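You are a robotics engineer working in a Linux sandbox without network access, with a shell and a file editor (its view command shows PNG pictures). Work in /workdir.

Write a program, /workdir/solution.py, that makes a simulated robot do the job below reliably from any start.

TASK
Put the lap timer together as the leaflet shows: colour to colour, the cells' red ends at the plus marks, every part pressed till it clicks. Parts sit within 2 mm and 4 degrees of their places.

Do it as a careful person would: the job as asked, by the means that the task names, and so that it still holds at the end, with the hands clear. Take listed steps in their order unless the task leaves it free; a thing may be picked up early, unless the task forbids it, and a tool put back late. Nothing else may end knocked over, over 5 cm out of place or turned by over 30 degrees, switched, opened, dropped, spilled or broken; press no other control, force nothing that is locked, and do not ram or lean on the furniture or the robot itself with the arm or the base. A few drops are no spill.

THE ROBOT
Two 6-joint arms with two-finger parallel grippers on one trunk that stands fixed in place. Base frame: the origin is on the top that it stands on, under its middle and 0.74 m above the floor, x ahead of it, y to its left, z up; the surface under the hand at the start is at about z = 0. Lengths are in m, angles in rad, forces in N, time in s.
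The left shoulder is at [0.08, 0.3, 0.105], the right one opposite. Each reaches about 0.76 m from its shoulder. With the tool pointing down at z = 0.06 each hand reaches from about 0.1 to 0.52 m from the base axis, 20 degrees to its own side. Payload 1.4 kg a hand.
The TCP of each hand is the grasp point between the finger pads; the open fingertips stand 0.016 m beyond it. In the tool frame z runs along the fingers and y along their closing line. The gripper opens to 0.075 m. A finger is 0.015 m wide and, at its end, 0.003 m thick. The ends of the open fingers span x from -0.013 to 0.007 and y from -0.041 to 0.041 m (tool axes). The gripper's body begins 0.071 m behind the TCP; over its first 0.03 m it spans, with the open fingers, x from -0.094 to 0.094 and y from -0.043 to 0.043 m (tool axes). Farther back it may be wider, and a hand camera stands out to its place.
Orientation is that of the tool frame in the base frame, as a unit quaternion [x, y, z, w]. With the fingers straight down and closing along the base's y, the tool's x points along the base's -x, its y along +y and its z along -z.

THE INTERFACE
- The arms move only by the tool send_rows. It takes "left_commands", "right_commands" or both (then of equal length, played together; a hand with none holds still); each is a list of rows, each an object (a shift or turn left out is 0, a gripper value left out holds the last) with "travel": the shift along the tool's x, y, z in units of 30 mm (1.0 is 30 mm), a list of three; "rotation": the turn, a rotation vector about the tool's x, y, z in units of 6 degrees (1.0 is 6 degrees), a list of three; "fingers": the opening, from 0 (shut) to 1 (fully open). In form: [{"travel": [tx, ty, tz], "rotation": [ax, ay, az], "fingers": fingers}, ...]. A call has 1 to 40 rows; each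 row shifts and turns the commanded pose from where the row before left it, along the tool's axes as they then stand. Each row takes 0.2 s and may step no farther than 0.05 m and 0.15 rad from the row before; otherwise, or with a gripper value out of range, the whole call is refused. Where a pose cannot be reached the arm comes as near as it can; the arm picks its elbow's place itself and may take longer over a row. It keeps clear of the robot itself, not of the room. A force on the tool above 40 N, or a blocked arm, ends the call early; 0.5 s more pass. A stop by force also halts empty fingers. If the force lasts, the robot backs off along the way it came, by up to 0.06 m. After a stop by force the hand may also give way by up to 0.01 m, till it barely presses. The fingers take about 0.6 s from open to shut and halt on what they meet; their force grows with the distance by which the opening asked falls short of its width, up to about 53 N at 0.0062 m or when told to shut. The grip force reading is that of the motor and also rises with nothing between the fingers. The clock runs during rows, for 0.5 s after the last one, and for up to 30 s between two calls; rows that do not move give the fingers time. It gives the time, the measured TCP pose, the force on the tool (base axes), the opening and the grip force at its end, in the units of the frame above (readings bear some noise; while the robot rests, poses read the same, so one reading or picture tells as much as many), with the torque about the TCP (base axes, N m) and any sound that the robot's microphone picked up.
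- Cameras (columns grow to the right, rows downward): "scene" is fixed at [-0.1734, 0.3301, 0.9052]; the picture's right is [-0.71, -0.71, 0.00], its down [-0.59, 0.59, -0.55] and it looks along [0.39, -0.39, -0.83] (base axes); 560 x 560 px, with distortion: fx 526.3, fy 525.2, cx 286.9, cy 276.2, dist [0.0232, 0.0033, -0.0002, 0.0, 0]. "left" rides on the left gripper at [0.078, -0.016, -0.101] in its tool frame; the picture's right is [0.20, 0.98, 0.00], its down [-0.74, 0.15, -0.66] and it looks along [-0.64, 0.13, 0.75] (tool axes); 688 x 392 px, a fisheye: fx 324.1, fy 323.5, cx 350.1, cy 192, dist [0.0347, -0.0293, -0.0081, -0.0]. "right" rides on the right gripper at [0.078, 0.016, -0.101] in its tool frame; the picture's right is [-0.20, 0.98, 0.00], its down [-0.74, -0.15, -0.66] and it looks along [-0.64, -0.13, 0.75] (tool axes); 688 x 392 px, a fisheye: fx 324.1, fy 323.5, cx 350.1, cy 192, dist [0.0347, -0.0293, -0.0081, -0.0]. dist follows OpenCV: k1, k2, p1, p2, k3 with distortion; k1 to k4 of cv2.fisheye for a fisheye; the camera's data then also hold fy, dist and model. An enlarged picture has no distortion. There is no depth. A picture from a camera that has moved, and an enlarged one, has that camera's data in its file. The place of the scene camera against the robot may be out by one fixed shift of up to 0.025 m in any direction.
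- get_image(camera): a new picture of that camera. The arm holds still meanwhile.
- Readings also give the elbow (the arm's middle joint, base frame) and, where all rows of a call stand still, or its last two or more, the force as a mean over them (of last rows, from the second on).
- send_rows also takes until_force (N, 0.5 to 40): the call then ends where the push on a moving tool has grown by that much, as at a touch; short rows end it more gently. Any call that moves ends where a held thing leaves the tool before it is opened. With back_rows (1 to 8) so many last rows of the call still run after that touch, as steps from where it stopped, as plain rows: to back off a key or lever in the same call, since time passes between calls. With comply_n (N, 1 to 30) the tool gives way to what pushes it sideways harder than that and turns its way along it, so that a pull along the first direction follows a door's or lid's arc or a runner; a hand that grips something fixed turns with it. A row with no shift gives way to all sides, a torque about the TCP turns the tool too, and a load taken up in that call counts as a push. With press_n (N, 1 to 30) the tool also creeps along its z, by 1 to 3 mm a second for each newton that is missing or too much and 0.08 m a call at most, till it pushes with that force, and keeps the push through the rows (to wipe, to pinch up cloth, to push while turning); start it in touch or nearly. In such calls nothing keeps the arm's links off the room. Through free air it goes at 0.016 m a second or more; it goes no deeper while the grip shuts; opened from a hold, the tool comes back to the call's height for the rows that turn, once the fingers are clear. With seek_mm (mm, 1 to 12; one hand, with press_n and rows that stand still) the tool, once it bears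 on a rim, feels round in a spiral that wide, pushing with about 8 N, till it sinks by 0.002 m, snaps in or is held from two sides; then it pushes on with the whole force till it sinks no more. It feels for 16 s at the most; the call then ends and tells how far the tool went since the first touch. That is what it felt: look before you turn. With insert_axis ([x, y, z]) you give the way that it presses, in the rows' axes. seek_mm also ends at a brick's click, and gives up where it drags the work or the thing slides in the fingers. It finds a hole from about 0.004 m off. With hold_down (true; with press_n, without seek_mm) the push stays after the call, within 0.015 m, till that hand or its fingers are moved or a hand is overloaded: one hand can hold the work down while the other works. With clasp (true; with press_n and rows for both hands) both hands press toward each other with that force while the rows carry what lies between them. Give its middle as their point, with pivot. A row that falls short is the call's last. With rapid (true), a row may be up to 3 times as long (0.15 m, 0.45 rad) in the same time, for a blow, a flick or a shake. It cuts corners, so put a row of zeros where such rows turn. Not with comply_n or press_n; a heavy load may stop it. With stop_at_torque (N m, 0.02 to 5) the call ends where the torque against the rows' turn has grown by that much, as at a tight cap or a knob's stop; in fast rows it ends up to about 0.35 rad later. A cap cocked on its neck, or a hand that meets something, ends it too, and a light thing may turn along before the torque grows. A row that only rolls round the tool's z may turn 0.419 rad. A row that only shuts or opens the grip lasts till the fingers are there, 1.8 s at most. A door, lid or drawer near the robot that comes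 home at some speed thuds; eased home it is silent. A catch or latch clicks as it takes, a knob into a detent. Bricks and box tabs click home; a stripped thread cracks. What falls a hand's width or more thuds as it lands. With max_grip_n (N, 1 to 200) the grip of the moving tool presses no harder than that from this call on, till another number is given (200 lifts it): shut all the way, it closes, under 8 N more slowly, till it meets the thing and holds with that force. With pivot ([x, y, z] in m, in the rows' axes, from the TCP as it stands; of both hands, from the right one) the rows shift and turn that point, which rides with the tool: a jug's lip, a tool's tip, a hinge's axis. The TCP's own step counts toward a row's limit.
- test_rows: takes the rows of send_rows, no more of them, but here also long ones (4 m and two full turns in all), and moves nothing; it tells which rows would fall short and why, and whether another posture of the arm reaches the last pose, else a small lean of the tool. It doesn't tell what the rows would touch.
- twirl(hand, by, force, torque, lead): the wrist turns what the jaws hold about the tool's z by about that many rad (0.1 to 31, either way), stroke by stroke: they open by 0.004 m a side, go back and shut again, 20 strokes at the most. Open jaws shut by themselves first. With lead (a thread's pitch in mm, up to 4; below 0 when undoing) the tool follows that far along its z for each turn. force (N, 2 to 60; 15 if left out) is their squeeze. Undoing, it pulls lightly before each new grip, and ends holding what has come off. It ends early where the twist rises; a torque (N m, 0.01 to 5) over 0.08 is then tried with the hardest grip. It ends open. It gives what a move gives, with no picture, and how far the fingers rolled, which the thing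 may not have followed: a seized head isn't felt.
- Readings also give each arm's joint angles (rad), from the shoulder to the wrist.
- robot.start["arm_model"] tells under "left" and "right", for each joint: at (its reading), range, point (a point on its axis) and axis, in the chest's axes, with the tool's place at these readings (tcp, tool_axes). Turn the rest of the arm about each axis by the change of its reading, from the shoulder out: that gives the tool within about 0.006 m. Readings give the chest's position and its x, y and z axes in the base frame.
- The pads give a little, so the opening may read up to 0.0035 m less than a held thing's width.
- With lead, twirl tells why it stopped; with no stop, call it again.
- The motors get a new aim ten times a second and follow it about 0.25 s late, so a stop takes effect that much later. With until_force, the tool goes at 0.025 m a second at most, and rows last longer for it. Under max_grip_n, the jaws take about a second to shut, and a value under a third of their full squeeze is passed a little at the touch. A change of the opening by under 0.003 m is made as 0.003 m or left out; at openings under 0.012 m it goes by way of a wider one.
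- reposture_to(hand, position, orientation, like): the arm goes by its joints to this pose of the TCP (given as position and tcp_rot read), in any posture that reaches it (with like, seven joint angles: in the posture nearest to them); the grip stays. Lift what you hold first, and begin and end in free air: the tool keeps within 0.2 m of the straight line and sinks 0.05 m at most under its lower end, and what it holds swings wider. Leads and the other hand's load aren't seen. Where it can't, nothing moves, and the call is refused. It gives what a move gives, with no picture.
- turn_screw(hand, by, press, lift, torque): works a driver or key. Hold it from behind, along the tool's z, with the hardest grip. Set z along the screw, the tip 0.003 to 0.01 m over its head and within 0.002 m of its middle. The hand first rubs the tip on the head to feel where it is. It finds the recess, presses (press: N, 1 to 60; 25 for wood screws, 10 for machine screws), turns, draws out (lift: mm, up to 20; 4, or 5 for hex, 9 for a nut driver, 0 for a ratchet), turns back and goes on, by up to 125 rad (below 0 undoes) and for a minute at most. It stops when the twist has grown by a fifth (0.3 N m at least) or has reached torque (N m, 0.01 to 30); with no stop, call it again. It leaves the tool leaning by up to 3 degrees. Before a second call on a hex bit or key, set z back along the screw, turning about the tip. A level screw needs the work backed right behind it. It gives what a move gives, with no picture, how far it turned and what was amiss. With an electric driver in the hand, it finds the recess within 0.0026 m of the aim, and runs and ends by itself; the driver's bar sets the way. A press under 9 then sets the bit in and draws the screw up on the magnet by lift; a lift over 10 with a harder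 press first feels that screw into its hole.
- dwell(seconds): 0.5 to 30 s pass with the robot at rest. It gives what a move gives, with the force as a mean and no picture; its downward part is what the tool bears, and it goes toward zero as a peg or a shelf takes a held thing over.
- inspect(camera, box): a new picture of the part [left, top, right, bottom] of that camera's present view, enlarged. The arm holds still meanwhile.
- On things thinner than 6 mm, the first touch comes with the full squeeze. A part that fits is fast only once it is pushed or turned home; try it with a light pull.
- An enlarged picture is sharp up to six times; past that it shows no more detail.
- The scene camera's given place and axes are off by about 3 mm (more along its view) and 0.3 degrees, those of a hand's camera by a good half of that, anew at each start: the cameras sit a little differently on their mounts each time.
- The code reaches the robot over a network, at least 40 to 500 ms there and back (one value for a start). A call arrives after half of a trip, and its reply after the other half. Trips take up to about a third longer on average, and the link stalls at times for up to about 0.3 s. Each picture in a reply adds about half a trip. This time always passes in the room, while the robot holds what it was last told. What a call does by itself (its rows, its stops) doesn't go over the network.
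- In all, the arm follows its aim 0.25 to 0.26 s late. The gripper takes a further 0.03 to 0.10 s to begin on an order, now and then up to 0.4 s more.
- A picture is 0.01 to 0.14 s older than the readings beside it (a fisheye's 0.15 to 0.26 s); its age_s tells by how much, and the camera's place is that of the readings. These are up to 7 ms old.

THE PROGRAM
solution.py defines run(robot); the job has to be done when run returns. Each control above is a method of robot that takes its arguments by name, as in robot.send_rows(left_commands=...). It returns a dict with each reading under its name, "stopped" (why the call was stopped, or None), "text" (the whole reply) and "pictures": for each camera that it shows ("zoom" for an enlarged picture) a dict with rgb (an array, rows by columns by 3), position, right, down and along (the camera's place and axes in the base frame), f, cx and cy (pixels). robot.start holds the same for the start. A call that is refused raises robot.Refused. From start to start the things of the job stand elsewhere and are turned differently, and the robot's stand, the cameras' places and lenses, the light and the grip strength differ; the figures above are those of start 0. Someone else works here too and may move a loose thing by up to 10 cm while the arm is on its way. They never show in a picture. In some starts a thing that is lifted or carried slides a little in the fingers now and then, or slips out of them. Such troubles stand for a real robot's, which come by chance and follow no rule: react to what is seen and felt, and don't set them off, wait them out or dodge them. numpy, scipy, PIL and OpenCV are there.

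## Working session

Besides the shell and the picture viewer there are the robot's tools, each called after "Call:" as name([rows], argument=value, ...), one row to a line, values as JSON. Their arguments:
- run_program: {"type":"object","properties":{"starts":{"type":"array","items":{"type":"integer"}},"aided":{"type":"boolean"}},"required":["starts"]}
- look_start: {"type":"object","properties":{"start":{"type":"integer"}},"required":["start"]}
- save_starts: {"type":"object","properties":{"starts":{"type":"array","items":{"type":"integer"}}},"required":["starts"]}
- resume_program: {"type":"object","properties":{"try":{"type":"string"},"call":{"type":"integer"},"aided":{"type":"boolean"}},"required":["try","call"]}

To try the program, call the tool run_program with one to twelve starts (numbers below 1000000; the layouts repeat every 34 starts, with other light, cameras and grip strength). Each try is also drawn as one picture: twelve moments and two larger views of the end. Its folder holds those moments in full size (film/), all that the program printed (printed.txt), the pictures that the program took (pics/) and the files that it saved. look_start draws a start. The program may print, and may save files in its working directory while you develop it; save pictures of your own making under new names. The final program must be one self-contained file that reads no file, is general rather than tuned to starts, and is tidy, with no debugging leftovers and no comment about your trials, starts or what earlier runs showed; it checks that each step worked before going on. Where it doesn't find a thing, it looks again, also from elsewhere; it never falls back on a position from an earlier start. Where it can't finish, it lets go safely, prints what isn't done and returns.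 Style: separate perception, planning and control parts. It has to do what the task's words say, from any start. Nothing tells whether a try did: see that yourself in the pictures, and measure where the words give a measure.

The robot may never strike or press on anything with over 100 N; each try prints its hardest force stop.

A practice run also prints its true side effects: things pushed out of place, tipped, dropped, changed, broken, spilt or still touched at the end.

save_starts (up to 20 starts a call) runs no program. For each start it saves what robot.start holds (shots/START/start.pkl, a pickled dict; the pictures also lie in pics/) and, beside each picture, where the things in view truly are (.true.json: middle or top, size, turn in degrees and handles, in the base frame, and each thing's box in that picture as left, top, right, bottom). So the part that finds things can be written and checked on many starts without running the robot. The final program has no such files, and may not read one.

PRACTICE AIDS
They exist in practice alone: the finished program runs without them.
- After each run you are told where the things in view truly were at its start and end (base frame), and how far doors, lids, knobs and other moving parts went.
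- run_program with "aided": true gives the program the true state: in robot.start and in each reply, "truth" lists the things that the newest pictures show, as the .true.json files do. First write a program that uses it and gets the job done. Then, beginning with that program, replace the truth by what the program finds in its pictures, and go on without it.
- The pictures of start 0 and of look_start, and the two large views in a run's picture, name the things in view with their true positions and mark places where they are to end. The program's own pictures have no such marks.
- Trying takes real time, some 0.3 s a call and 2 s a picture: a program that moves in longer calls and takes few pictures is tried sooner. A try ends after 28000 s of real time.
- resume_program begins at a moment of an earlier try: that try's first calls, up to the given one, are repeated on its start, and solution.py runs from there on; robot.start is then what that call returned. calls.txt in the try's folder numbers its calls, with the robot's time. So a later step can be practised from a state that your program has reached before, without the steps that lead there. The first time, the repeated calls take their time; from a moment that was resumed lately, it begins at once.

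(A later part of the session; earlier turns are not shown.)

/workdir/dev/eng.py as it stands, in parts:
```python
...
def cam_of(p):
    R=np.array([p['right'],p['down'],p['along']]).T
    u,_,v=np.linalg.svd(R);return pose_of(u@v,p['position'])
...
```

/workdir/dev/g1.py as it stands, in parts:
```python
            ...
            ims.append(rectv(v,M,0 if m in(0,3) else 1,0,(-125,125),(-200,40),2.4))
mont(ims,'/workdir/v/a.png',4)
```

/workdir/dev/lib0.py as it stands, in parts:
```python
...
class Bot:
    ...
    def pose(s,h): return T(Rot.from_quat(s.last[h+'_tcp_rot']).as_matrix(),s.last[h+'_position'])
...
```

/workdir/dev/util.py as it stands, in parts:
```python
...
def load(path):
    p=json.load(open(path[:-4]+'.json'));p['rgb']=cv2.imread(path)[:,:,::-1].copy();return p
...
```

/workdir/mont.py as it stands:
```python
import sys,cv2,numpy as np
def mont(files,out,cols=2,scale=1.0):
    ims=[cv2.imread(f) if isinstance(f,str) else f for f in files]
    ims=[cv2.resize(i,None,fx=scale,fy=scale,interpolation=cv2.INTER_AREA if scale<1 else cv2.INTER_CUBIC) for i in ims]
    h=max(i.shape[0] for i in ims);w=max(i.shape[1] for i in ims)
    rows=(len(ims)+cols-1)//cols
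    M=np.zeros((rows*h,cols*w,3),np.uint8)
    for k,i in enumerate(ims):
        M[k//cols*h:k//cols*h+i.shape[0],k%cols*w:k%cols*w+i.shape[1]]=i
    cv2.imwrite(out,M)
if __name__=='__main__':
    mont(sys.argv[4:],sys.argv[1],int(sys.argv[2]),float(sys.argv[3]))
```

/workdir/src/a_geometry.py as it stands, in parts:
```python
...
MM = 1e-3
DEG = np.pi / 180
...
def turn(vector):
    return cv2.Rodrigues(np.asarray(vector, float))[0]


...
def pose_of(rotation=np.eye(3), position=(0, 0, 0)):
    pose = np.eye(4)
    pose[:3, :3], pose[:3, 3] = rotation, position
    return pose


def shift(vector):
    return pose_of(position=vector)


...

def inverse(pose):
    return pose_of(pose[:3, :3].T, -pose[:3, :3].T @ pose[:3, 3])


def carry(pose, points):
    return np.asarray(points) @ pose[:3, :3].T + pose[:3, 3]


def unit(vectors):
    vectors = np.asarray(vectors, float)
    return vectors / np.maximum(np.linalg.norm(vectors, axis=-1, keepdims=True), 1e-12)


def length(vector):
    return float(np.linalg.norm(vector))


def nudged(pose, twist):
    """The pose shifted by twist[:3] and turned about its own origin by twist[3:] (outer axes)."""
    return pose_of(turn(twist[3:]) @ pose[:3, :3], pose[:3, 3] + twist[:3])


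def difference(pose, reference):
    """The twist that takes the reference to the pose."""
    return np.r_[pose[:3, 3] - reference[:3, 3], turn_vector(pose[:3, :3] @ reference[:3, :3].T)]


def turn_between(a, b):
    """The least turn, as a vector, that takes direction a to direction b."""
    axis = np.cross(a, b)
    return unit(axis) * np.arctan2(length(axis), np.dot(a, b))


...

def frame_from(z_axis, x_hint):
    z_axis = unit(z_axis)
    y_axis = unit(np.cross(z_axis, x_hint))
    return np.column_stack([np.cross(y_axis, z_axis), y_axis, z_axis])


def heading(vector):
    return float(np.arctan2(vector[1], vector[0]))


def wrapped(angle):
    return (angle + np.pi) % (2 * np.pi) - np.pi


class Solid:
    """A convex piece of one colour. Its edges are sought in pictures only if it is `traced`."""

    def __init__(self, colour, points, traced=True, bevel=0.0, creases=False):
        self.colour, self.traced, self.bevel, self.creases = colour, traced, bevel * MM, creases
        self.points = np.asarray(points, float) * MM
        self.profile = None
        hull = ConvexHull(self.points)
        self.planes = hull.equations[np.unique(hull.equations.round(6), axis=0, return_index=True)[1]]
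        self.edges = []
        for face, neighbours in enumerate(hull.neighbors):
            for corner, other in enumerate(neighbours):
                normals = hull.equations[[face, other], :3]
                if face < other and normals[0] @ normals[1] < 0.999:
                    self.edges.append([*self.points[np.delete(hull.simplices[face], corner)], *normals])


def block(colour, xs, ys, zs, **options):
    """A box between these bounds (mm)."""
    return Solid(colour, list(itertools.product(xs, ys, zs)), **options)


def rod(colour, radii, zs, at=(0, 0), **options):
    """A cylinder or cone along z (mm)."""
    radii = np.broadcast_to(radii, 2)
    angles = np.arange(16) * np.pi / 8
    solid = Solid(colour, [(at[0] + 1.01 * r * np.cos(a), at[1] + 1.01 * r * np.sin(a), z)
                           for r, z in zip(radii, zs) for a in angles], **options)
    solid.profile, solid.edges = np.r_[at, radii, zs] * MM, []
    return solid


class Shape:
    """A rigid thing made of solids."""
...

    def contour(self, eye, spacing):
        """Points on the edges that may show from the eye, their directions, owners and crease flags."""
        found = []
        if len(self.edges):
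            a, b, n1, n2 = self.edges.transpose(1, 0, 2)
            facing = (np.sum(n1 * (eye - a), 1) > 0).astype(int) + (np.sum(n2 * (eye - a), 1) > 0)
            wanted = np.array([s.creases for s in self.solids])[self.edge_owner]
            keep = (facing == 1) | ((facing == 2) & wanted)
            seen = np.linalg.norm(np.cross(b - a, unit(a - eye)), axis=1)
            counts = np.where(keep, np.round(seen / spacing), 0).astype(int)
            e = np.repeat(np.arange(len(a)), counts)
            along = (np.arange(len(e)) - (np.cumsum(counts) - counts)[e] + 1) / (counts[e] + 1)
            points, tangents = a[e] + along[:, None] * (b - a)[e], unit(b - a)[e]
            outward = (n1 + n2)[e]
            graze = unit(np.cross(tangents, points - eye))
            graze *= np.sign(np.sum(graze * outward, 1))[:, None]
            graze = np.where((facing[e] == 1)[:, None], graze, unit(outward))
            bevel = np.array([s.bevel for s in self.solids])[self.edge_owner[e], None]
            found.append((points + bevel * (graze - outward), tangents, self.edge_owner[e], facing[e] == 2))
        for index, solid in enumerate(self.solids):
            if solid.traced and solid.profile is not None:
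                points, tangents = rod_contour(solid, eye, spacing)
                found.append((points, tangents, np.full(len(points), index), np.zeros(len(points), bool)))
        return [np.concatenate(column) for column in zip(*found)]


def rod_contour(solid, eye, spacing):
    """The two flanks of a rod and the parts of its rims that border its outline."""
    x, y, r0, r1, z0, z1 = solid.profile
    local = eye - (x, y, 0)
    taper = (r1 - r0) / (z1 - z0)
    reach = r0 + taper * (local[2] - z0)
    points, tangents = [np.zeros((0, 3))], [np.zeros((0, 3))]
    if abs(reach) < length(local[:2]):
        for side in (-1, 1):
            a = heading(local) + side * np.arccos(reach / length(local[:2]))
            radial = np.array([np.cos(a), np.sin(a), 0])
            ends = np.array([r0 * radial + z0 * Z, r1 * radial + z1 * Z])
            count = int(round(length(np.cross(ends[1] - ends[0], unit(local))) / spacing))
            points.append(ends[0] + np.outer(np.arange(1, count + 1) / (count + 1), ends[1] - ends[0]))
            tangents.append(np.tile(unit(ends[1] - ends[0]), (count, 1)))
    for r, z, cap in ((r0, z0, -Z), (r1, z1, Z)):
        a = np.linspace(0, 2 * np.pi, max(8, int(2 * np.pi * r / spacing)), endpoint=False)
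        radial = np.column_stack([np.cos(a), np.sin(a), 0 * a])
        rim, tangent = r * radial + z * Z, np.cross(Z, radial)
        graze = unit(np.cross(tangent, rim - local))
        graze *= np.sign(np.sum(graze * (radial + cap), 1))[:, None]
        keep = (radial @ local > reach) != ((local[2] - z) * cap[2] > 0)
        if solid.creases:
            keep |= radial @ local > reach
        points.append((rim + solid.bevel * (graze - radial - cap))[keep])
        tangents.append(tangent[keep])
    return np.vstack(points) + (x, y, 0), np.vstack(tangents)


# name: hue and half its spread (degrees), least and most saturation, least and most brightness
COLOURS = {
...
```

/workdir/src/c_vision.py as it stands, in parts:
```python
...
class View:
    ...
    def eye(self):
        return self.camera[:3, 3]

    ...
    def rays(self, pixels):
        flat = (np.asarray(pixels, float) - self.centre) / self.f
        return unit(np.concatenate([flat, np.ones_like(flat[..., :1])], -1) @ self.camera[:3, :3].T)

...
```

```bash
cd /workdir && python - <<'E'
import pickle,numpy as np
np.set_printoptions(suppress=True,precision=2,linewidth=170)
O=pickle.load(open('runs/011_start20/j.pkl','rb'))
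q0=O[1]['cmd'];print(np.degrees(q0),np.degrees(O[1]['q']-q0))
for s in (12,20):
  O=pickle.load(open(f'runs/011_start{s}/j.pkl','rb'));q0=O[1]['cmd']
  for j in range(6):
    S=[o for o in O if o['tag']==('j',j)]
    if s==12: print(j,'cmd ',np.array([np.degrees(o['cmd'][j]-q0[j]) for o in S]))
    print(j,'meas',np.array([np.degrees(o['q'][j]-q0[j]) for o in S]))
for o in O:
    if isinstance(o['tag'],str): print(o['tag'],'%.1f'%o['t'],'cz %.1f'%(o['C'][2,3]*1e3),(o['pose'][:3,3]*1e3-[350,550,0]).round(1),np.degrees(o['cmd']-o['q']),o['F'].round(1),o['stop'] or '')
print([o['text'] for o in O if o['tag']=='press'][0])
E
```

```text
[-38.38  34.99  69.    76.01  90.   -21.19] [ 0.11 -0.09 -0.02  0.31  0.13 -0.01]
0 cmd  [ 0.35  0.7   1.05  1.4   2.1   1.75  1.4   1.05  0.7   0.35  0.   -0.35 -0.7  -1.4  -1.05 -0.7  -0.35  0.    0.35  0.7   0.  ]
0 meas [ 0.32  0.61  1.13  1.41  2.04  1.93  1.53  1.24  1.01  0.61  0.32 -0.19 -0.48 -1.17 -0.99 -0.65 -0.36  0.15  0.55  0.84  0.32]
1 cmd  [ 0.35  0.7   1.05  1.4   2.1   1.75  1.4   1.05  0.7   0.35  0.   -0.35 -0.7  -1.4  -1.05 -0.7  -0.35  0.    0.35  0.7   0.  ]
1 meas [ 0.03  0.6   1.    1.52  1.92  1.81  1.4   1.    1.    0.6   0.2  -0.2  -0.66 -1.06 -1.06 -0.66 -0.54 -0.2   0.32  0.83  0.2 ]
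2 cmd  [ 0.35  0.7   1.05  1.4   2.1   1.75  1.4   1.05  0.7   0.35  0.   -0.35 -0.7  -1.4  -1.05 -0.7  -0.35  0.    0.35  0.7   0.  ]
2 meas [ 0.15  0.78  1.18  1.59  2.27  1.76  1.18  1.18  0.44  0.44  0.1  -0.42 -0.71 -1.74 -0.82 -0.65 -0.42  0.27  0.27  0.84 -0.13]
3 cmd  [ 0.75  1.5   2.25  3.    4.5   3.75  3.    2.25  1.5   0.75  0.   -0.75 -1.5  -3.   -2.25 -1.5  -0.75  0.    0.75  1.5   0.  ]
3 meas [ 0.53  1.39  2.08  2.88  4.19  3.91  2.82  2.19  1.5   0.81  0.13 -0.68 -1.48 -2.68 -2.39 -1.59 -0.9  -0.22  0.41  0.93  0.13]
4 cmd  [ 0.75  1.5   2.25  3.    4.5   3.75  3.    2.25  1.5   0.75  0.   -0.75 -1.5  -3.   -2.25 -1.5  -0.75  0.    0.75  1.5   0.  ]
4 meas [ 0.7   1.39  1.79  2.82  4.42  4.02  3.22  2.42  1.5   0.99  0.18 -0.62 -1.48 -2.91 -2.51 -1.42 -1.02 -0.22  0.7   1.5   0.18]
5 cmd  [ 0.75  1.5   2.25  3.    4.5   3.75  3.    2.25  1.5   0.75  0.   -0.75 -1.5  -3.   -2.25 -1.5  -0.75  0.    0.75  1.5   0.  ]
5 meas [ 0.55  1.41  2.04  2.96  4.45  4.05  3.13  2.56  1.76  1.01  0.15 -0.48 -1.34 -2.77 -2.25 -1.45 -1.05 -0.08  0.84  1.41  0.44]
0 meas [ 0.28  0.57  0.97  1.37  2.    1.77  1.37  1.2   0.8   0.51  0.11 -0.23 -0.64 -1.21 -1.04 -0.69 -0.29 -0.01  0.28  0.68  0.11]
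1 meas [ 0.02  0.82  0.82  1.51  2.2   2.03  1.91  1.22  0.94  0.13  0.31  0.19 -0.38 -1.18 -1.18 -0.5  -0.38  0.31  0.19  0.71  0.42]
2 meas [ 0.21  0.38  0.9   1.18  1.98  1.3   1.58  0.78  1.01  0.32 -0.19 -0.02 -1.11 -1.4  -0.59 -0.48 -0.99 -0.08  0.61 -0.02 -0.31]
3 meas [ 0.88  1.28  2.2   3.29  4.38  4.09  3.52  2.77  1.8   1.28  0.2  -0.49 -1.12 -2.9  -2.38 -1.52 -0.89  0.08  0.6   1.91  0.48]
4 meas [ 0.3   1.27  2.19  2.7   4.42  4.02  2.99  2.42  1.9   1.1   0.13 -0.5  -1.48 -2.68 -1.99 -1.48 -1.02 -0.27  0.7   1.27  0.18]
5 meas [ 0.4   1.37  1.89  2.69  4.29  3.89  3.09  2.29  1.71  0.68  0.11 -0.41 -1.38 -2.7  -2.3  -1.61 -0.98 -0.12  0.4   1.37 -0.01]
init 1.2 cz 129.0 [  48.3 -252.   129. ] [ 0.05 -0.1   0.06 -0.09 -0.01  0.05] [-0.4  0.6  0.8] 
go 4.3 cz 80.0 [-1.1 -0.8 80.7] [-0.11  0.09  0.02 -0.31 -0.13  0.01] [-1.6 -1.7 -0.2] 
down 104.4 cz 60.0 [-0.1  0.5 61.2] [ 0.01  0.08  0.21 -0.2  -0.13  0.01] [ 0.2 -0.1  0.6] 
down 105.2 cz 56.0 [-0.3  0.1 57.3] [ 0.01  0.17  0.06 -0.14 -0.13  0.01] [ 0.6 -0.3  0.8] 
down 106.0 cz 52.0 [ 0.5 -0.1 52.7] [-0.11 -0.01  0.12 -0.13 -0.13  0.01] [ 0.3 -0.2  0.1] 
down 106.8 cz 48.0 [-0.3  0.1 48.9] [-0.11  0.11  0.05 -0.18 -0.13  0.01] [-0.4  0.5  0.6] 
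down 107.6 cz 44.0 [-0.5 -0.2 45.3] [-0.11  0.12  0.07 -0.1  -0.13  0.01] [ 0.3 -0.3  0.9] 
down 108.4 cz 40.0 [-0.4 -0.4 41.2] [ 0.01  0.21 -0.05 -0.12 -0.13  0.01] [-0.1  0.1  0.7] 
down 109.2 cz 36.0 [ 0.   0.8 37.1] [ 0.01 -0.04  0.33 -0.26 -0.13  0.12] [-0.2  0.4 -0.5] 
down 109.9 cz 32.0 [ 0.   0.6 32.8] [ 0.01  0.02  0.18 -0.16 -0.13  0.12] [-0.7  0.1 -0.4] 
down 110.7 cz 28.0 [-0.3  0.3 29.2] [ 0.01  0.09  0.06 -0.17 -0.13  0.12] [ 0.2  0.5 -0.2] 
down 111.5 cz 24.0 [ 0.6  0.4 25.1] [-0.11 -0.01  0.27 -0.17 -0.13  0.12] [-0.1 -0.1  1.5] 
down 112.3 cz 20.0 [ 0.3  0.4 21.1] [ 0.01 -0.03  0.29 -0.17 -0.13  0.12] [-0.3 -0.2  0.9] 
down 113.1 cz 16.0 [ 0.3  0.3 17.4] [ 0.01  0.02  0.29 -0.28 -0.13  0.12] [0.9 0.1 3. ] 
down 113.8 cz 12.0 [ 0.1  0.5 16.6] [-0.11  0.36  0.51 -0.66 -0.18  0.12] [1.1 0.5 9.3] 
down 114.6 cz 8.0 [-0.6  0.9 15.7] [ 0.01  0.66  0.65 -1.16 -0.3   0.12] [ 1.5  1.2 15. ] 
down 115.4 cz 4.0 [-1.   0.9 15.1] [-0.11  1.03  0.88 -1.53 -0.58  0.01] [ 2.3  1.1 20.7] 
down 116.2 cz -0.0 [-2.3  0.2 13.3] [-0.11  1.29  0.99 -2.19 -0.7   0.01] [ 1.9 -0.2 24.8] 
down 117.0 cz -4.0 [-3.  -0.2 11.4] [-0.11  1.45  1.08 -2.67 -0.81  0.01] [ 2.3 -0.3 29.1] 
down 117.8 cz -8.0 [-4.  -0.7  8.6] [-0.17  1.68  1.04 -2.91 -0.99 -0.11] [-0.1 -1.  30.6] 
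up 118.6 cz -8.0 [-4.  -0.7  8.6] [-0.17  1.68  1.04 -2.91 -0.99  0.01] [ 1.  -1.3 30. ] 
up 119.3 cz -2.0 [-3.   0.1 12.4] [-0.17  1.54  0.72 -2.29 -0.99  0.01] [ 0.8 -0.6 27. ] 
up 120.2 cz 4.0 [-1.4  1.1 14.6] [-0.17  1.14  0.6  -1.3  -0.99 -0.11] [ 1.9 -0.6 19.4] 
up 121.0 cz 10.0 [-1.1  1.  16.1] [-0.17  0.88 -0.02 -0.37 -0.93  0.01] [-0.9 -0.3 10.6] 
up 121.7 cz 16.0 [-0.4  0.9 17.6] [-0.11  0.19 -0.05 -0.1  -0.41  0.01] [-0.3 -1.7 -0.2] 
up 122.5 cz 22.0 [-0.8  0.5 21. ] [ 0.01 -0.02 -0.23  0.23 -0.41  0.01] [ 0.3 -0.1 -0.1] 
up 123.3 cz 28.0 [ 0.   1.2 27.2] [-0.11 -0.09  0.    0.23 -0.41  0.01] [1.4 1.1 0.4] 
up 124.1 cz 34.0 [-0.5  0.4 32.8] [-0.11 -0.07 -0.15  0.13 -0.41  0.01] [ 0.2 -0.1  0.3] 
up 124.9 cz 40.0 [-0.5  0.7 39.1] [-0.11 -0.14 -0.05  0.05 -0.41  0.01] [-1.  -1.1  0.3] 
until 126.8 cz -0.0 [ 0.   1.1 17.9] [-0.11  1.    2.48 -3.51 -0.41  0.01] [-1.6 -0.9  0. ] stopped in row 7 (left hand): the force on the tool changed by as much as was asked; the commanded pose now lies on the row's line, as far along as the tool got
rest 127.6 cz -0.0 [ 0.4  1.5 17.7] [-0.11  0.89  2.71 -3.51 -0.41  0.01] [-0.8 -0.3  0.1] 
press 130.2 cz -0.0 [-0.1  1.6 15.6] [ 0.01  0.89  2.08 -2.88 -0.41  0.01] [ 1.5  0.3 14.6] 
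rest 131.0 cz -0.0 [-0.1  1.6 15.6] [ 0.01  0.89  2.08 -2.88 -0.53  0.01] [ 1.5  0.7 15.7] 
rest 132.2 cz -0.0 [-0.1  1.6 15.6] [ 0.01  0.89  2.08 -2.88 -0.53  0.01] [ 1.4  1.  15. ] 
press 134.8 cz -0.0 [-2.1  0.1 12.3] [-0.17  1.18  0.88 -2.07 -0.81  0.01] [ 2.3 -0.5 27.7] 
rest 135.6 cz -0.0 [-2.1  0.1 12.3] [-0.17  1.18  0.88 -2.07 -0.81  0.01] [ 2.1  0.1 28.5] 
rest 136.8 cz -0.0 [-2.1  0.1 12.3] [-0.17  1.18  0.88 -2.07 -0.81  0.01] [ 2.5 -0.7 28.5] 
lift 137.6 cz 5.0 [-0.4  1.1 14.4] [-0.17  0.79  0.98 -1.45 -0.81  0.01] [ 1.2 -0.9 22. ] 
lift 138.4 cz 10.0 [-0.4  1.3 15.4] [-0.17  0.54  0.49 -0.65 -0.81  0.01] [ 1.7  0.1 12.9] 
lift 139.2 cz 15.0 [ 0.   1.6 16.8] [-0.11  0.19  0.09  0.04 -0.7   0.01] [-1.3 -1.1  5.4] 
lift 139.9 cz 20.0 [ 1.3  1.3 19.1] [-0.11 -0.09  0.    0.4  -0.41 -0.11] [-1.  -0.7 -0.3] 
lift 140.7 cz 25.0 [ 1.   1.5 22.6] [-0.11 -0.46  0.23  0.31 -0.41  0.01] [-1.2 -0.2  0. ] 
lift 141.5 cz 65.0 [ 1.3  1.3 62.3] [-0.11 -0.58  0.3   0.2  -0.41 -0.11] [ 0.   1.3 -0.7] 
time_s: 130.2
left_position: [0.3499, 0.5516, 0.0156]
left_tcp_rot: [-0.149, 0.989, 0.004, 0.0]
left_ft_force: [1.5, 0.3, 14.6]
left_mean force: [1.51, 0.69, 14.2]
left_wrist_torque: [0.0, -0.14, -0.03]
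left_gripper_width: 0.0
left_gripper_force: 42.9
left_joint angles: [-0.67, 0.646, 0.0, 1.407, 1.087, 1.578, -0.37]
left_elbow: [0.2, 0.411, 0.3159]
right_position: [0.397, -0.2984, 0.1312]
right_tcp_rot: [0.001, 1.0, 0.001, -0.002]
right_ft_force: [0.5, 0.1, -0.6]
right_mean force: [0.0, -0.06, -0.11]
right_wrist_torque: [-0.01, 0.02, 0.01]
right_gripper_width: 0.075
right_gripper_force: 0.0
right_joint angles: [0.003, 0.435, 0.0, 1.271, 1.44, 1.569, 0.007]
right_elbow: [0.191, -0.3001, 0.345]
left joints allow a turn about the tool's z of: [1.745, -2.443]
chest position: [0.0001, 0.0001, 0.1049]
chest axes: [[1.0, 0.0, 0.0002], [0.0, 1.0, 0.0003], [-0.0002, -0.0003, 1.0]]
```

```bash
cd /workdir/dev && cat > r1.py <<'E'
from eng import *
ims=[]
for s in (14,24,10,4,22,31):
    st=pickle.load(open(f'/workdir/shots/{s}/start.pkl','rb'));p=st['pictures']['scene']
    C=cam_of(p);xs=np.arange(1.0,-.25,-.0025);ys=np.arange(1.0,-1.0,-.0025)
    P=np.stack(list(np.meshgrid(xs,ys,indexing='ij'))+[np.zeros((len(xs),len(ys)))],-1)
    L=(P-C[:3,3])@C[:3,:3]
    u=cv2.projectPoints(L.reshape(-1,3),np.zeros(3),np.zeros(3),np.array([[p['f'],0,p['cx']],[0,p['f'],p['cy']],[0,0,1]]),np.array(p.get('dist',[0]*5),float))[0].reshape(*P.shape[:2],2).astype(np.float32)
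    im=cv2.remap(p['rgb'],u[...,0],u[...,1],cv2.INTER_LINEAR)[:,:,::-1].copy()
    for x in np.arange(-.2,1,.1):
        for y in np.arange(-.9,1,.1): cv2.circle(im,(int((1-y)*400),int((1-x)*400)),3 if abs(x)<.01 or abs(y)<.01 else 1,(255,0,255),-1)
    cv2.putText(im,str(s),(5,20),0,.7,(255,255,255),2);ims.append(im)
mont(ims,'/workdir/v/a.png',2)
E
python r1.py
```

```text
(no output)
```

View /workdir/v/a.png

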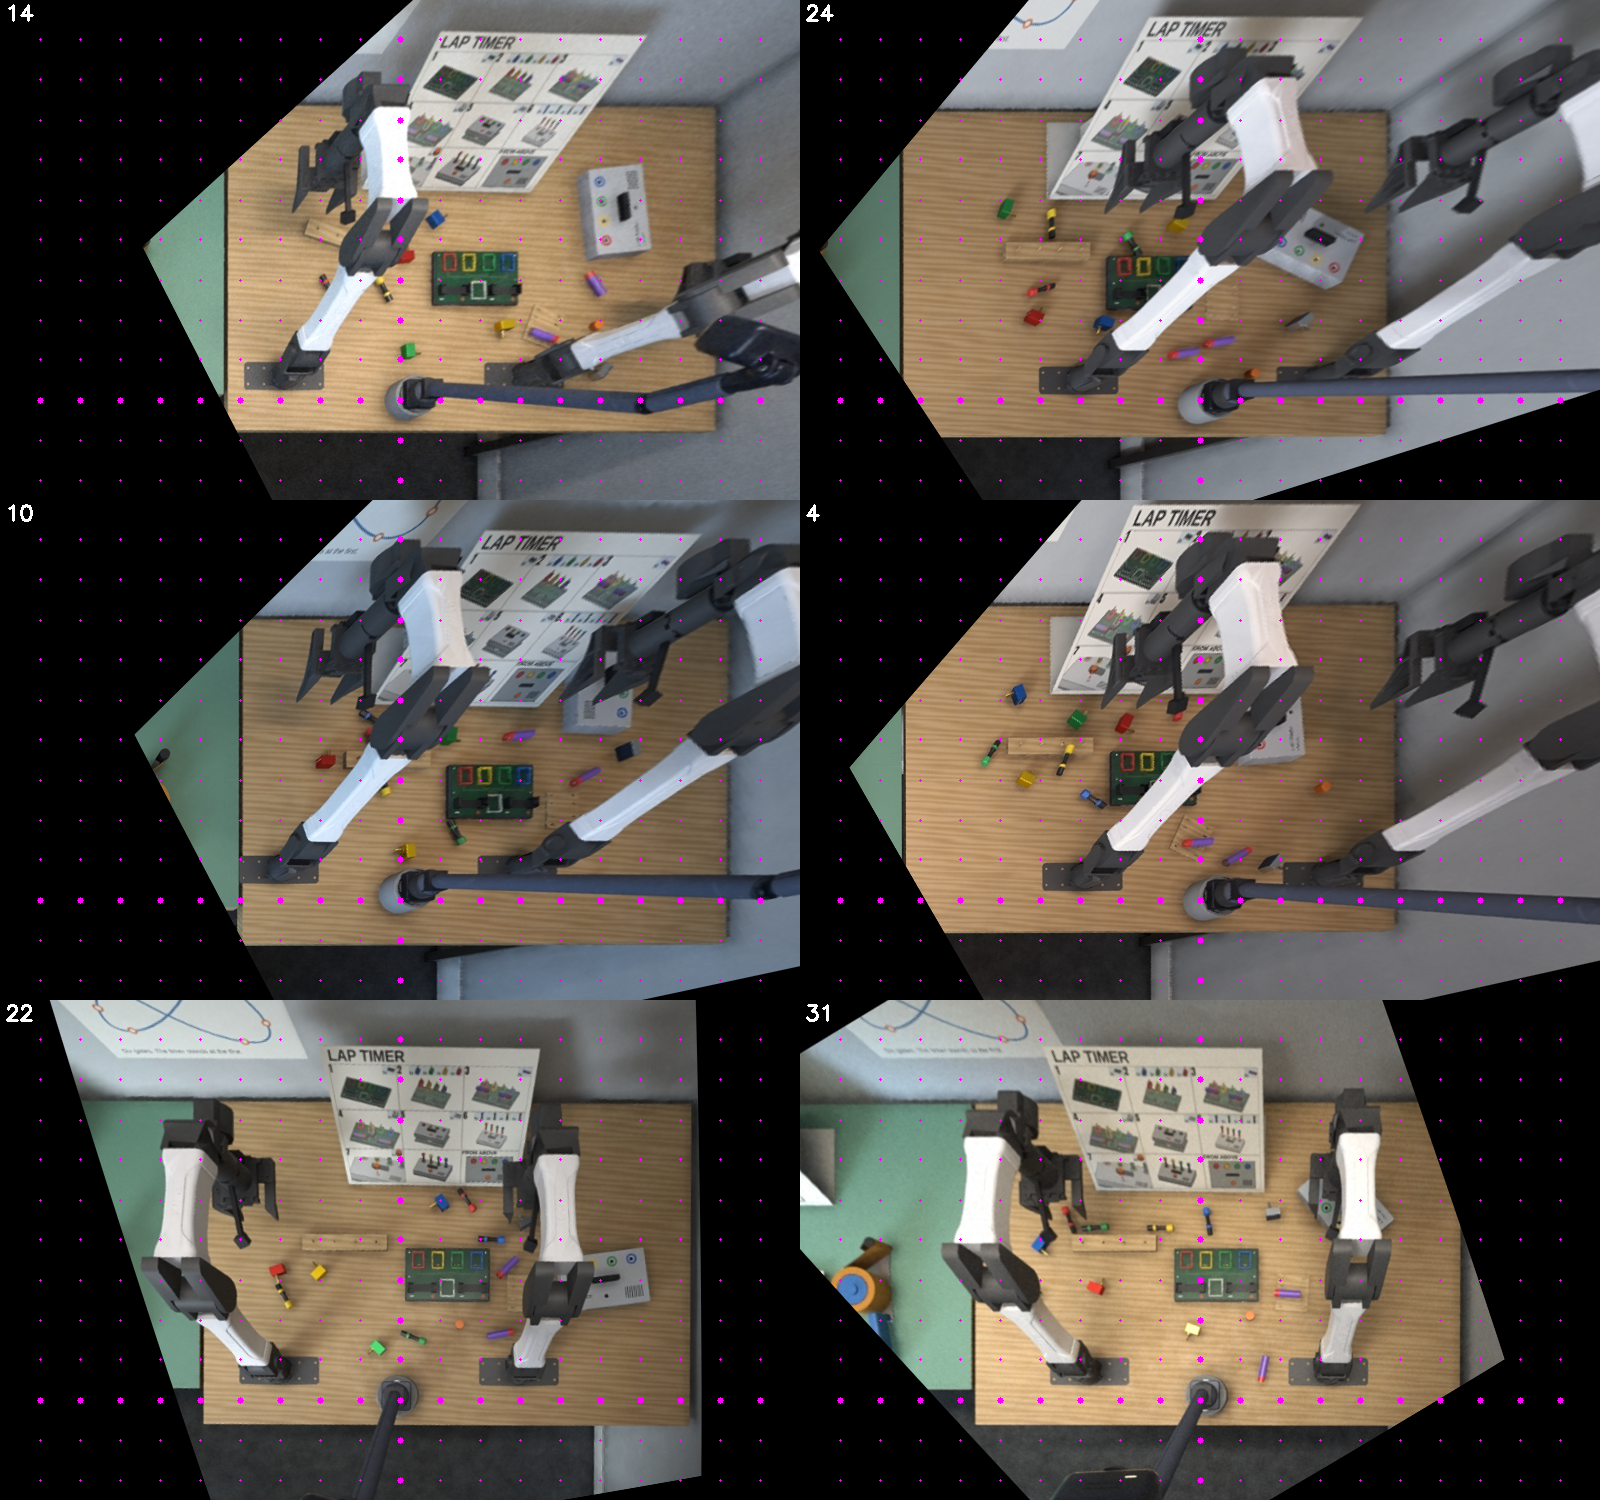

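```bash
cd /workdir && python - <<'E'
s=open('src/a_geometry.py').read()
i=s.index('# name: hue and half its spread')
s=s[:i].rstrip()+'\n\n\n'
s=s.replace('''def inverse(pose):
    return pose_of(pose[:3, :3].T, -pose[:3, :3].T @ pose[:3, 3])
''','''def inverse(poses):
    result = np.zeros(np.shape(poses))
    result[..., :3, :3] = np.swapaxes(poses[..., :3, :3], -1, -2)
    result[..., :3, 3:] = -result[..., :3, :3] @ poses[..., :3, 3:]
    result[..., 3, 3] = 1
    return result
''')
s=s.replace('''def carry(pose, points):
    return np.asarray(points) @ pose[:3, :3].T + pose[:3, 3]
''','''def carry(poses, points):
    """Points (one, or an array of them) as placed by a pose or by each of many poses."""
    points = np.asarray(points, float)
    origin = poses[..., :3, 3] if points.ndim == 1 else poses[..., None, :3, 3]
    return points @ np.swapaxes(poses[..., :3, :3], -1, -2) + origin


def spins(axis, angles):
    """Poses that turn by each of these angles about the x (0), y (1) or z (2) axis."""
    poses = np.zeros(np.shape(angles) + (4, 4)) + np.eye(4)
    i, j = (axis + 1) % 3, (axis + 2) % 3
    poses[..., i, i] = poses[..., j, j] = np.cos(angles)
    poses[..., j, i] = np.sin(angles)
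    poses[..., i, j] = -poses[..., j, i]
    return poses


def raised(poses, height):
    return shift(height * Z) @ poses


def evenly(count):
    return np.arange(count) * 2 * np.pi / count
''')
s=s.replace('''def frame_from(z_axis, x_hint):
    z_axis = unit(z_axis)
    y_axis = unit(np.cross(z_axis, x_hint))
    return np.column_stack([np.cross(y_axis, z_axis), y_axis, z_axis])
''','''def frame_from(z_axis, x_hint):
    z_axis = unit(z_axis)
    y_axis = unit(np.cross(z_axis, x_hint))
    return np.stack([np.cross(y_axis, z_axis), y_axis, z_axis], -1)


def between(start, end, share):
    return nudged(start, share * difference(end, start))


def gaps_to_segment(points, start, end):
    """Distances from points to a segment; all three may be arrays of matching shape."""
    span, offset = end - start, points - start
    along = np.clip(np.sum(offset * span, -1) / np.maximum(np.sum(span * span, -1), 1e-12), 0, 1)
    return np.linalg.norm(offset - along[..., None] * span, axis=-1)
''')
s=s.replace('''def wrapped(angle):
    return (angle + np.pi) % (2 * np.pi) - np.pi


class Solid:''','''def wrapped(angle):
    return (angle + np.pi) % (2 * np.pi) - np.pi


# name: hue and half its spread (degrees), least and most saturation, least and most brightness
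COLOURS = {
    "red": (0, 13, 0.45, 2.0, 0.12, 2.0),
    "orange": (22, 9, 0.66, 2.0, 0.15, 2.0),
    "yellow": (51, 14, 0.56, 2.0, 0.12, 2.0),
    "green": (130, 28, 0.35, 2.0, 0.08, 2.0),
    "blue": (214, 18, 0.45, 2.0, 0.10, 2.0),
    "purple": (268, 22, 0.30, 2.0, 0.12, 2.0),
    "navy": (218, 25, 0.25, 2.0, 0.04, 2.0),
    "brass": (42, 14, 0.55, 2.0, 0.08, 2.0),
    "board": (140, 50, 0.08, 2.0, -1.0, 2.0),
    "black": (0, 999, -1.0, 2.0, -1.0, 0.36),
    "white": (0, 999, -1.0, 0.25, 0.25, 2.0),
    "grey": (0, 999, -1.0, 0.26, 0.12, 2.0),
    "wood": (33, 10, 0.26, 0.60, 0.15, 2.0),
    "steel": (0, 999, -1.0, 2.0, -1.0, 2.0),
    "any": (0, 999, -1.0, 2.0, -1.0, 2.0),
}
COLOUR_INDEX = {name: i for i, name in enumerate(COLOURS)}
COLOUR_TABLE = np.array(list(COLOURS.values()), np.float32)
BLACK, GREY, WOOD, STEEL, ANY = (COLOUR_INDEX[name] for name in ("black", "grey", "wood", "steel", "any"))


class Solid:''')
s=s.replace('''    angles = np.arange(16) * np.pi / 8
    solid = Solid(colour, [(at[0] + 1.01 * r * np.cos(a), at[1] + 1.01 * r * np.sin(a), z)
                           for r, z in zip(radii, zs) for a in angles], **options)''','''    solid = Solid(colour, [(at[0] + 1.01 * r * np.cos(a), at[1] + 1.01 * r * np.sin(a), z)
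                           for r, z in zip(radii, zs) for a in evenly(16)], **options)''')
s=s.replace('''    def contour(self, eye, spacing):''','''    def tints(self, pose, eye, rays, depth, which):
        """The colours that rays meet. Steel is grey where it mirrors the room above, else of any colour."""
        colours = self.colours[which]
        for index in np.flatnonzero(self.colours == STEEL):
            hit, planes = which == index, self.solids[index].planes
            spots = carry(inverse(pose), eye + rays[hit] * depth[hit, None])
            normals = planes[np.argmax(spots @ planes[:, :3].T + planes[:, 3], axis=1), :3] @ pose[:3, :3].T
            rising = rays[hit, 2] - 2 * np.sum(rays[hit] * normals, 1) * normals[:, 2]
            colours[hit] = np.where(rising > 0.15, GREY, ANY)
        return colours

    def contour(self, eye, spacing):''')
s=s.replace("a = np.linspace(0, 2 * np.pi, max(8, int(2 * np.pi * r / spacing)), endpoint=False)","a = evenly(max(8, int(2 * np.pi * r / spacing)))")
open('src/a_geometry.py','w').write(s)
E
mv src/b_shapes.py dev/bshapes.py
cat > src/b_things.py <<'E'
# ======================================================================================
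# The things of the job (mm). The timer's axes: x along it from red to blue, y from the
# cells toward the receivers, z up. A part's own axes are the timer's when it is seated.
# ======================================================================================

SOCKET_X = {"red": -72, "yellow": -24, "green": 24, "blue": 72}
HOLDER_X = (-62, 62)
PLATE, FLOOR, RIM, LID_HEIGHT = 10.0, 13.0, 19.3, 30.0
FAR_ROW, NEAR_ROW, PIN_ROW, SHAFT_ROW = 34, -34, 42, -28


def timer_base():
    def mark(colour, x, half_x, half_y):
        return block(colour, (x - half_x, x + half_x), (-54.2 - half_y, -54.2 + half_y), (FLOOR, FLOOR + 0.1))

    solids = [block("black", (-105, 105), (-66, 66), (0, PLATE), bevel=2),
              block("board", (-101.4, 101.4), (-62.4, 62.4), (PLATE, FLOOR)),
              block("white", (-17.4, 17.4), (NEAR_ROW - 21.4, NEAR_ROW + 21.4), (FLOOR, RIM))]
    for colour, x in SOCKET_X.items():
        solids.append(block(colour, (x - 14.4, x + 14.4), (FAR_ROW - 20.4, FAR_ROW + 20.4), (FLOOR, RIM)))
    for x in HOLDER_X:
        solids += [mark("red", x + 26, 5.2, 1.3), mark("red", x + 26, 1.3, 5.2), mark("white", x - 26, 5.2, 1.3),
                   block("black", (x - 36, x + 36), (NEAR_ROW - 9.6, NEAR_ROW + 9.6), (FLOOR, FLOOR + 1))]
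        for end in (-1, 1):
            solids.append(block("black", (x + 33 * end, x + 36 * end), (NEAR_ROW - 12.2, NEAR_ROW + 12.2),
                                (FLOOR, 27.8)))
            solids += [block("black", (x + 22 * end, x + 33 * end), (NEAR_ROW + 9.6 * k, NEAR_ROW + 12.2 * k),
                             (FLOOR, 23.9)) for k in (-1, 1)]
    return Shape(solids)


def leaflet_stand():
    def sheet(colour, half_width, low, high, front, back, **options):
        up, behind = np.array([0, 0.5, 0.866]), np.array([0, 0.866, -0.5])
        return Solid(colour, [(x, -96.5, 2) + s * up + t * behind for x in (-half_width, half_width)
                              for s in (low, high) for t in (front, back)], **options)

    return Shape([sheet("white", 210, 0, 304, 0, 3), sheet("any", 204, 6, 298, -0.1, 0, traced=False),
                  block("grey", (-210, 210), (-94, 96.5), (0, 2), traced=False)])


BASE, LEAFLET = timer_base(), leaflet_stand()
PEG_BLOCK = Shape([block("wood", (-105, 105), (-20, 20), (0, 8), creases=True),
                   *(rod("wood", 3, (8, 22), (x, 0)) for x in SOCKET_X.values())])
CELL_REST = Shape([block("wood", (-40, 40), (-46, 46), (0, 8), creases=True)])

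PINCH = np.array([2, 0, 10]) * MM  # the point of the tool that is brought to a part's grip point


class Grip:
    """The tool's pose in a part's axes, the width that it spans, and whether it may seat the part."""

    def __init__(self, pose, width, seats):
        self.pose, self.width, self.seats = pose, width, seats


def grips(closing, point, width, leans, seats=False):
    """Grips across one axis; they come from the part's top, leaning about that axis by these degrees."""
    found = []
    for lean, flip in itertools.product(leans, (1, -1)):
        along = turn(lean * DEG * closing) @ -Z
        rotation = frame_from(along, np.cross(flip * closing, along))
        found.append(Grip(pose_of(rotation, np.array(point) * MM - rotation @ PINCH), width * MM, seats))
    return found


class Kind:
    """A sort of part: its shape, tell-tale colours, ways to lie (its upward axis) and grips.

    It may be set down in the first `placings` ways, and let go up to `topple` degrees short of them.
    `entry` is how far above its seat it first meets the timer (mm)."""

    def __init__(self, name, solids, keys, ups, grips, entry, placings=1, topple=0, round=False):
        self.name, self.shape, self.keys, self.grips = name, Shape(solids), keys, grips
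        self.entry, self.placings, self.topple, self.round = entry * MM, placings, topple, round
        self.rests = [self.lying(unit(up)) for up in ups]

    def lying(self, up):
        """The pose in which it rests on the table with this axis upward and its middle over the origin."""
        rotation = turn(turn_between(up, Z) if up[2] > -0.999 else np.pi * X)
        middle = rotation @ self.shape.middle
        return pose_of(rotation, (-middle[0], -middle[1], -(self.shape.points @ rotation[2]).min()))


ALL_ROUND, FROM_ABOVE = range(-170, 181, 10), range(-20, 21, 10)


def receiver(colour):
    solids = [block(colour, (-11, 11), (-17, 17), (0, 22), bevel=1, creases=True),
              rod("brass", 3, (22, 42), (0, 8), bevel=2), rod("brass", 4, (22, 24), (0, 8), traced=False),
              block("any", (-7, 7), (-14, -1), (22, 22.1), traced=False)]
    return Kind(f"{colour} receiver", solids, [colour], [Z, X, -X, Y, -Y],
                grips(X, (0, 0, 15), 22, FROM_ABOVE, True) + grips(Y, (0, 0, 15), 34, FROM_ABOVE, True)
                + grips(Y, (0, 0, 11), 34, ALL_ROUND) + grips(X, (0, 0, 11), 22, ALL_ROUND),
                entry=RIM - FLOOR, placings=3, topple=20)


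def aerial(colour):
    solids = [rod("black", 6.9, (0, 16), bevel=0.3), rod(colour, 6.9, (16, 22)), rod("black", (6.9, 4.8), (22, 29)),
              rod("black", 4.8, (29, 48)), rod(colour, (5.5, 9), (48, 51)), rod(colour, 9, (51, 66), bevel=2.5)]
    return Kind(f"{colour} aerial", solids, [colour], [X + 0.04 * Z, Z, -Z],
                grips(Y, (0, 0, 57), 18, range(0, 71, 5), True) + grips(Y, (0, 0, 57), 18, range(80, 181, 10))
                + grips(Y, (0, 0, 14), 14, range(70, 131, 10)), entry=14, round=True)


def lid():
    top = LID_HEIGHT
    solids = [block("grey", (-105, 105), (-66, 66), (0, top), bevel=1, creases=True),
              block("black", (-31.6, 31.6), (-6.6, 6.6), (top, 47.8), bevel=2),
              rod("any", 4, (top, top + 0.15), (0, SHAFT_ROW))]
    for colour, x in SOCKET_X.items():
        solids += [rod(colour, 12.75, (top, top + 0.05), (x, PIN_ROW)), rod("grey", 8, (top, top + 0.1), (x, PIN_ROW)),
                   rod("any", 4, (top, top + 0.15), (x, PIN_ROW))]
    solids += [block("any", (x - 32, x + 32), (-58, -22), (top, top + 0.1), traced=False) for x in (-64, 64)]
    return Kind("lid", solids, [], [Z], grips(Y, (0, 0, 40), 13, range(-30, 31, 10), True), entry=20)


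RECEIVERS = {colour: receiver(colour) for colour in SOCKET_X}
AERIALS = {colour: aerial(colour) for colour in SOCKET_X}
LID = lid()
CELL = Kind("cell", [rod("purple", 9.05, (-32.5, 21.2), bevel=0.8), rod("red", 9.05, (21.2, 32), bevel=0.8)],
            ["purple"], [X, Z, -Z],
            [grip for z in (0, -9, 9) for grip in grips(Y, (0, 0, z), 18, range(60, 121, 10), True)]
            + [grip for z in (-22, 22) for grip in grips(Y, (0, 0, z), 18, range(0, 181, 15))],
            entry=14, topple=20, round=True)
PROCESSOR = Kind("processor",
                 [block("steel", (-13.7, 13.7), (-17.7, 17.7), (2, 18.6), bevel=0.6, creases=True),
                  block("navy", (-14, 14), (-18, 18), (0, 2), bevel=0.2),
                  rod("steel", 3, (20.8, 40), (0, 6), traced=False), rod("black", 4.2, (18.6, 20.8), (0, 6))],
                 ["grey", "navy"], [Z, X, -X, Y, -Y],
                 grips(X, (0, 0, 14.5), 28, FROM_ABOVE, True) + grips(Y, (0, 0, 14.5), 36, FROM_ABOVE, True)
                 + grips(Y, (0, 0, 11), 36, ALL_ROUND) + grips(X, (0, 0, 11), 28, ALL_ROUND),
                 entry=RIM - FLOOR, placings=3, topple=20)
KNOB = Kind("knob", [rod("orange", 11, (0, 15.8), bevel=1.2, creases=True),
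                     rod("black", 3.4, (-0.1, 0), traced=False)],
            ["orange"], [Z, X, -Z], grips(Y, (0, 0, 10), 22, range(0, 31, 10), True)
            + grips(Y, (0, 0, 8), 22, range(40, 181, 10)), entry=12, placings=2, topple=20, round=True)
SMALL_KINDS = [CELL, KNOB, *RECEIVERS.values(), *AERIALS.values(), PROCESSOR]


class Part:
    """One part of the timer: its seat in the timer's axes, and what is known of its whereabouts."""

    def __init__(self, kind, x, y, z, rotation=np.eye(3)):
        self.kind, self.seat = kind, pose_of(rotation, np.array([x, y, z]) * MM)
        self.pose = None
        self.state = "loose"  # then "held", "placed" (on its seat but not yet home) and "seated"


def leaflet_steps():
    """The leaflet's steps in their order; each is a list of parts."""
    deck = PLATE + LID_HEIGHT + 1
    return [[Part(RECEIVERS[colour], x, FAR_ROW, FLOOR) for colour, x in SOCKET_X.items()],
            [Part(CELL, x, NEAR_ROW, FLOOR + 10, turn(Y * np.pi / 2)) for x in HOLDER_X],
            [Part(PROCESSOR, 0, NEAR_ROW, FLOOR)],
            [Part(LID, 0, 0, PLATE)],
            [Part(AERIALS[colour], x, PIN_ROW, deck) for colour, x in SOCKET_X.items()],
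            [Part(KNOB, 0, SHAFT_ROW, deck)]]


E
cat > src/c_arms.py <<'E'
# ======================================================================================
# The robot's own build
# ======================================================================================

MIRROR = {"left": -1, "right": 1}
UPPER_ARM, FOREARM, WRIST, FOREARM_BEND = 0.264, 0.2522, 0.0739, -0.2403
SHOULDER, WRIST_TO_TCP = np.array([0.02, 0, 0.105]), np.array([0.044, 0, 0.1664])
LOWEST = np.array([-2.583, -1.536, 0.035, -1.536, 0.035, -2.059])
HIGHEST = np.array([3.019, 2.059, 3.054, 1.536, 3.107, 2.059])
RESTING = np.array([0, -0.8, 1.5, 0.6, np.pi / 2, 0])
FULL_OPENING = 0.075


def foot_of(side):
    return np.array([0.06, -0.3 * MIRROR[side], 0])


def chain(side, joints):
    """In the axes of the arm's foot: shoulder, elbow, forearm's end and wrist, and the tool's pose."""
    q = np.moveaxis(joints, -1, 0)
    mirror, swing = MIRROR[side], spins(2, MIRROR[side] * q[0])
    slopes = np.stack([q[1], q[1] + q[2] + FOREARM_BEND, q[1] + q[2] + q[3]], -1)
    steps = np.stack([np.sin(slopes), 0 * slopes, np.cos(slopes)], -1) * [[UPPER_ARM], [FOREARM], [WRIST]]
    knuckles = SHOULDER + np.concatenate([0 * steps[..., :1, :], np.cumsum(steps, -2)], -2)
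    knuckles = knuckles @ np.swapaxes(swing[..., :3, :3], -1, -2)
    tool = swing @ spins(1, slopes[..., 2]) @ spins(0, mirror * (q[4] - np.pi / 2)) @ spins(2, mirror * q[5])
    tool[..., :3, 3] = knuckles[..., 3, :] + tool[..., :3, :3] @ WRIST_TO_TCP
    return knuckles, tool


def unchain(side, tools):
    """The joint angles for tool poses given in the axes of the arm's foot; NaN where out of reach."""
    wrist = carry(tools, -WRIST_TO_TCP)
    swing = np.arctan2(wrist[..., 1], wrist[..., 0])
    local = spins(2, -swing) @ tools
    slope = np.arctan2(local[..., 0, 2], local[..., 2, 2]) % (2 * np.pi)
    out = np.hypot(wrist[..., 0], wrist[..., 1]) - SHOULDER[0] - WRIST * np.sin(slope)
    up = wrist[..., 2] - SHOULDER[2] - WRIST * np.cos(slope)
    cosine = (out ** 2 + up ** 2 - UPPER_ARM ** 2 - FOREARM ** 2) / (2 * UPPER_ARM * FOREARM)
    bend = np.where(np.abs(cosine) < 1, np.arccos(np.clip(cosine, -1, 1)), np.nan)
    lift = np.arctan2(out, up) - np.arctan2(FOREARM * np.sin(bend), UPPER_ARM + FOREARM * cosine)
    mirror, elbow = MIRROR[side], bend - FOREARM_BEND
    return np.stack([mirror * swing, lift, elbow, slope - lift - elbow,
                     np.pi / 2 - mirror * np.arcsin(np.clip(local[..., 1, 2], -1, 1)),
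                     mirror * np.arctan2(local[..., 1, 0], local[..., 1, 1])], -1)


class Build:
    """An arm as it truly stands: the pose of its foot, and by how much its joints' readings are off."""

    def __init__(self, side, foot, offsets):
        self.side, self.foot, self.offsets = side, foot, offsets

    def joints(self, tools):
        return unchain(self.side, inverse(self.foot) @ tools)

    def tool(self, joints):
        return self.foot @ chain(self.side, joints)[1]

    def knuckles(self, joints):
        return carry(self.foot, chain(self.side, joints)[0])

    def true_pose(self, reading):
        return self.tool(unchain(self.side, shift(-foot_of(self.side)) @ reading) + self.offsets)

    def reading(self, tools):
        return shift(foot_of(self.side)) @ chain(self.side, self.joints(tools) - self.offsets)[1]

    def slack(self, joints):
        """How far the joints are from the nearest end of their ranges; negative when out of reach."""
        low, high = LOWEST + np.maximum(self.offsets, 0), HIGHEST + np.minimum(self.offsets, 0)
        room = np.minimum(joints - low, high - joints)
        room[..., 2] -= 0.3
        return np.nan_to_num(room.min(-1), nan=-1.0)


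def gripper_shape(opening):
    """The fingers as their own camera sees them."""
    half = opening / MM / 2
    outline = [(7.3, 16.3, 3.3), (-3.3, 16.3, 3.3), (8.5, -8, 8.5), (-25, -8, 8.5)]
    root = [(8.5, -8, 8.5), (-25, -8, 8.5), (10, -56, 26), (-70, -56, 26)]
    solids = [Solid("any", [(x, side * (half + k * thick), z) for x, z, thick in piece for k in (0, 1)], traced=False)
              for side in (-1, 1) for piece in (outline, root)]
    reach = max(43, half + 26)
    return Shape(solids + [block("any", (-96, 10), (-reach, reach), (-90, -54), traced=False)])


def bar(start, end, radius):
    """A shape and its pose that stand for a round bar between two points."""
    axis = end - start
    return (Shape([rod("any", radius / MM, (-radius / MM, (length(axis) + radius) / MM), traced=False)]),
            pose_of(frame_from(axis, X + 0.3 * Y), start))


def arm_bars(build, joints):
    """The arm's links as bars: start, end and radius."""
    shoulder, elbow, forearm_end, wrist = build.knuckles(joints)
    tool = build.tool(joints)
    return [(shoulder, elbow, 0.045), (elbow, forearm_end, 0.05), (forearm_end, wrist, 0.055),
            (wrist, carry(tool, (-0.044, 0, -0.07)), 0.05)]


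POST = (np.array([0, 0, 0.06]), np.array([-0.13, 0, 0.47]), 0.025)
STANDS = [(Shape([rod("any", 48, (0, 36), traced=False), rod("any", 36, (36, 80), traced=False)]), np.eye(4))]
STANDS += [(Shape([block("any", (-37, 37), (-102, 102), (0, 4), traced=False), rod("any", 40, (4, 100), traced=False)]),
            shift(foot_of(side))) for side in MIRROR]


E
git -C /workdir status >/dev/null 2>&1 || (git init -q . 2>/dev/null; echo nogit); mv src/c_vision.py src/d_vision.py; ls src
```

```text
nogit
a_geometry.py
b_things.py
c_arms.py
d_vision.py
```

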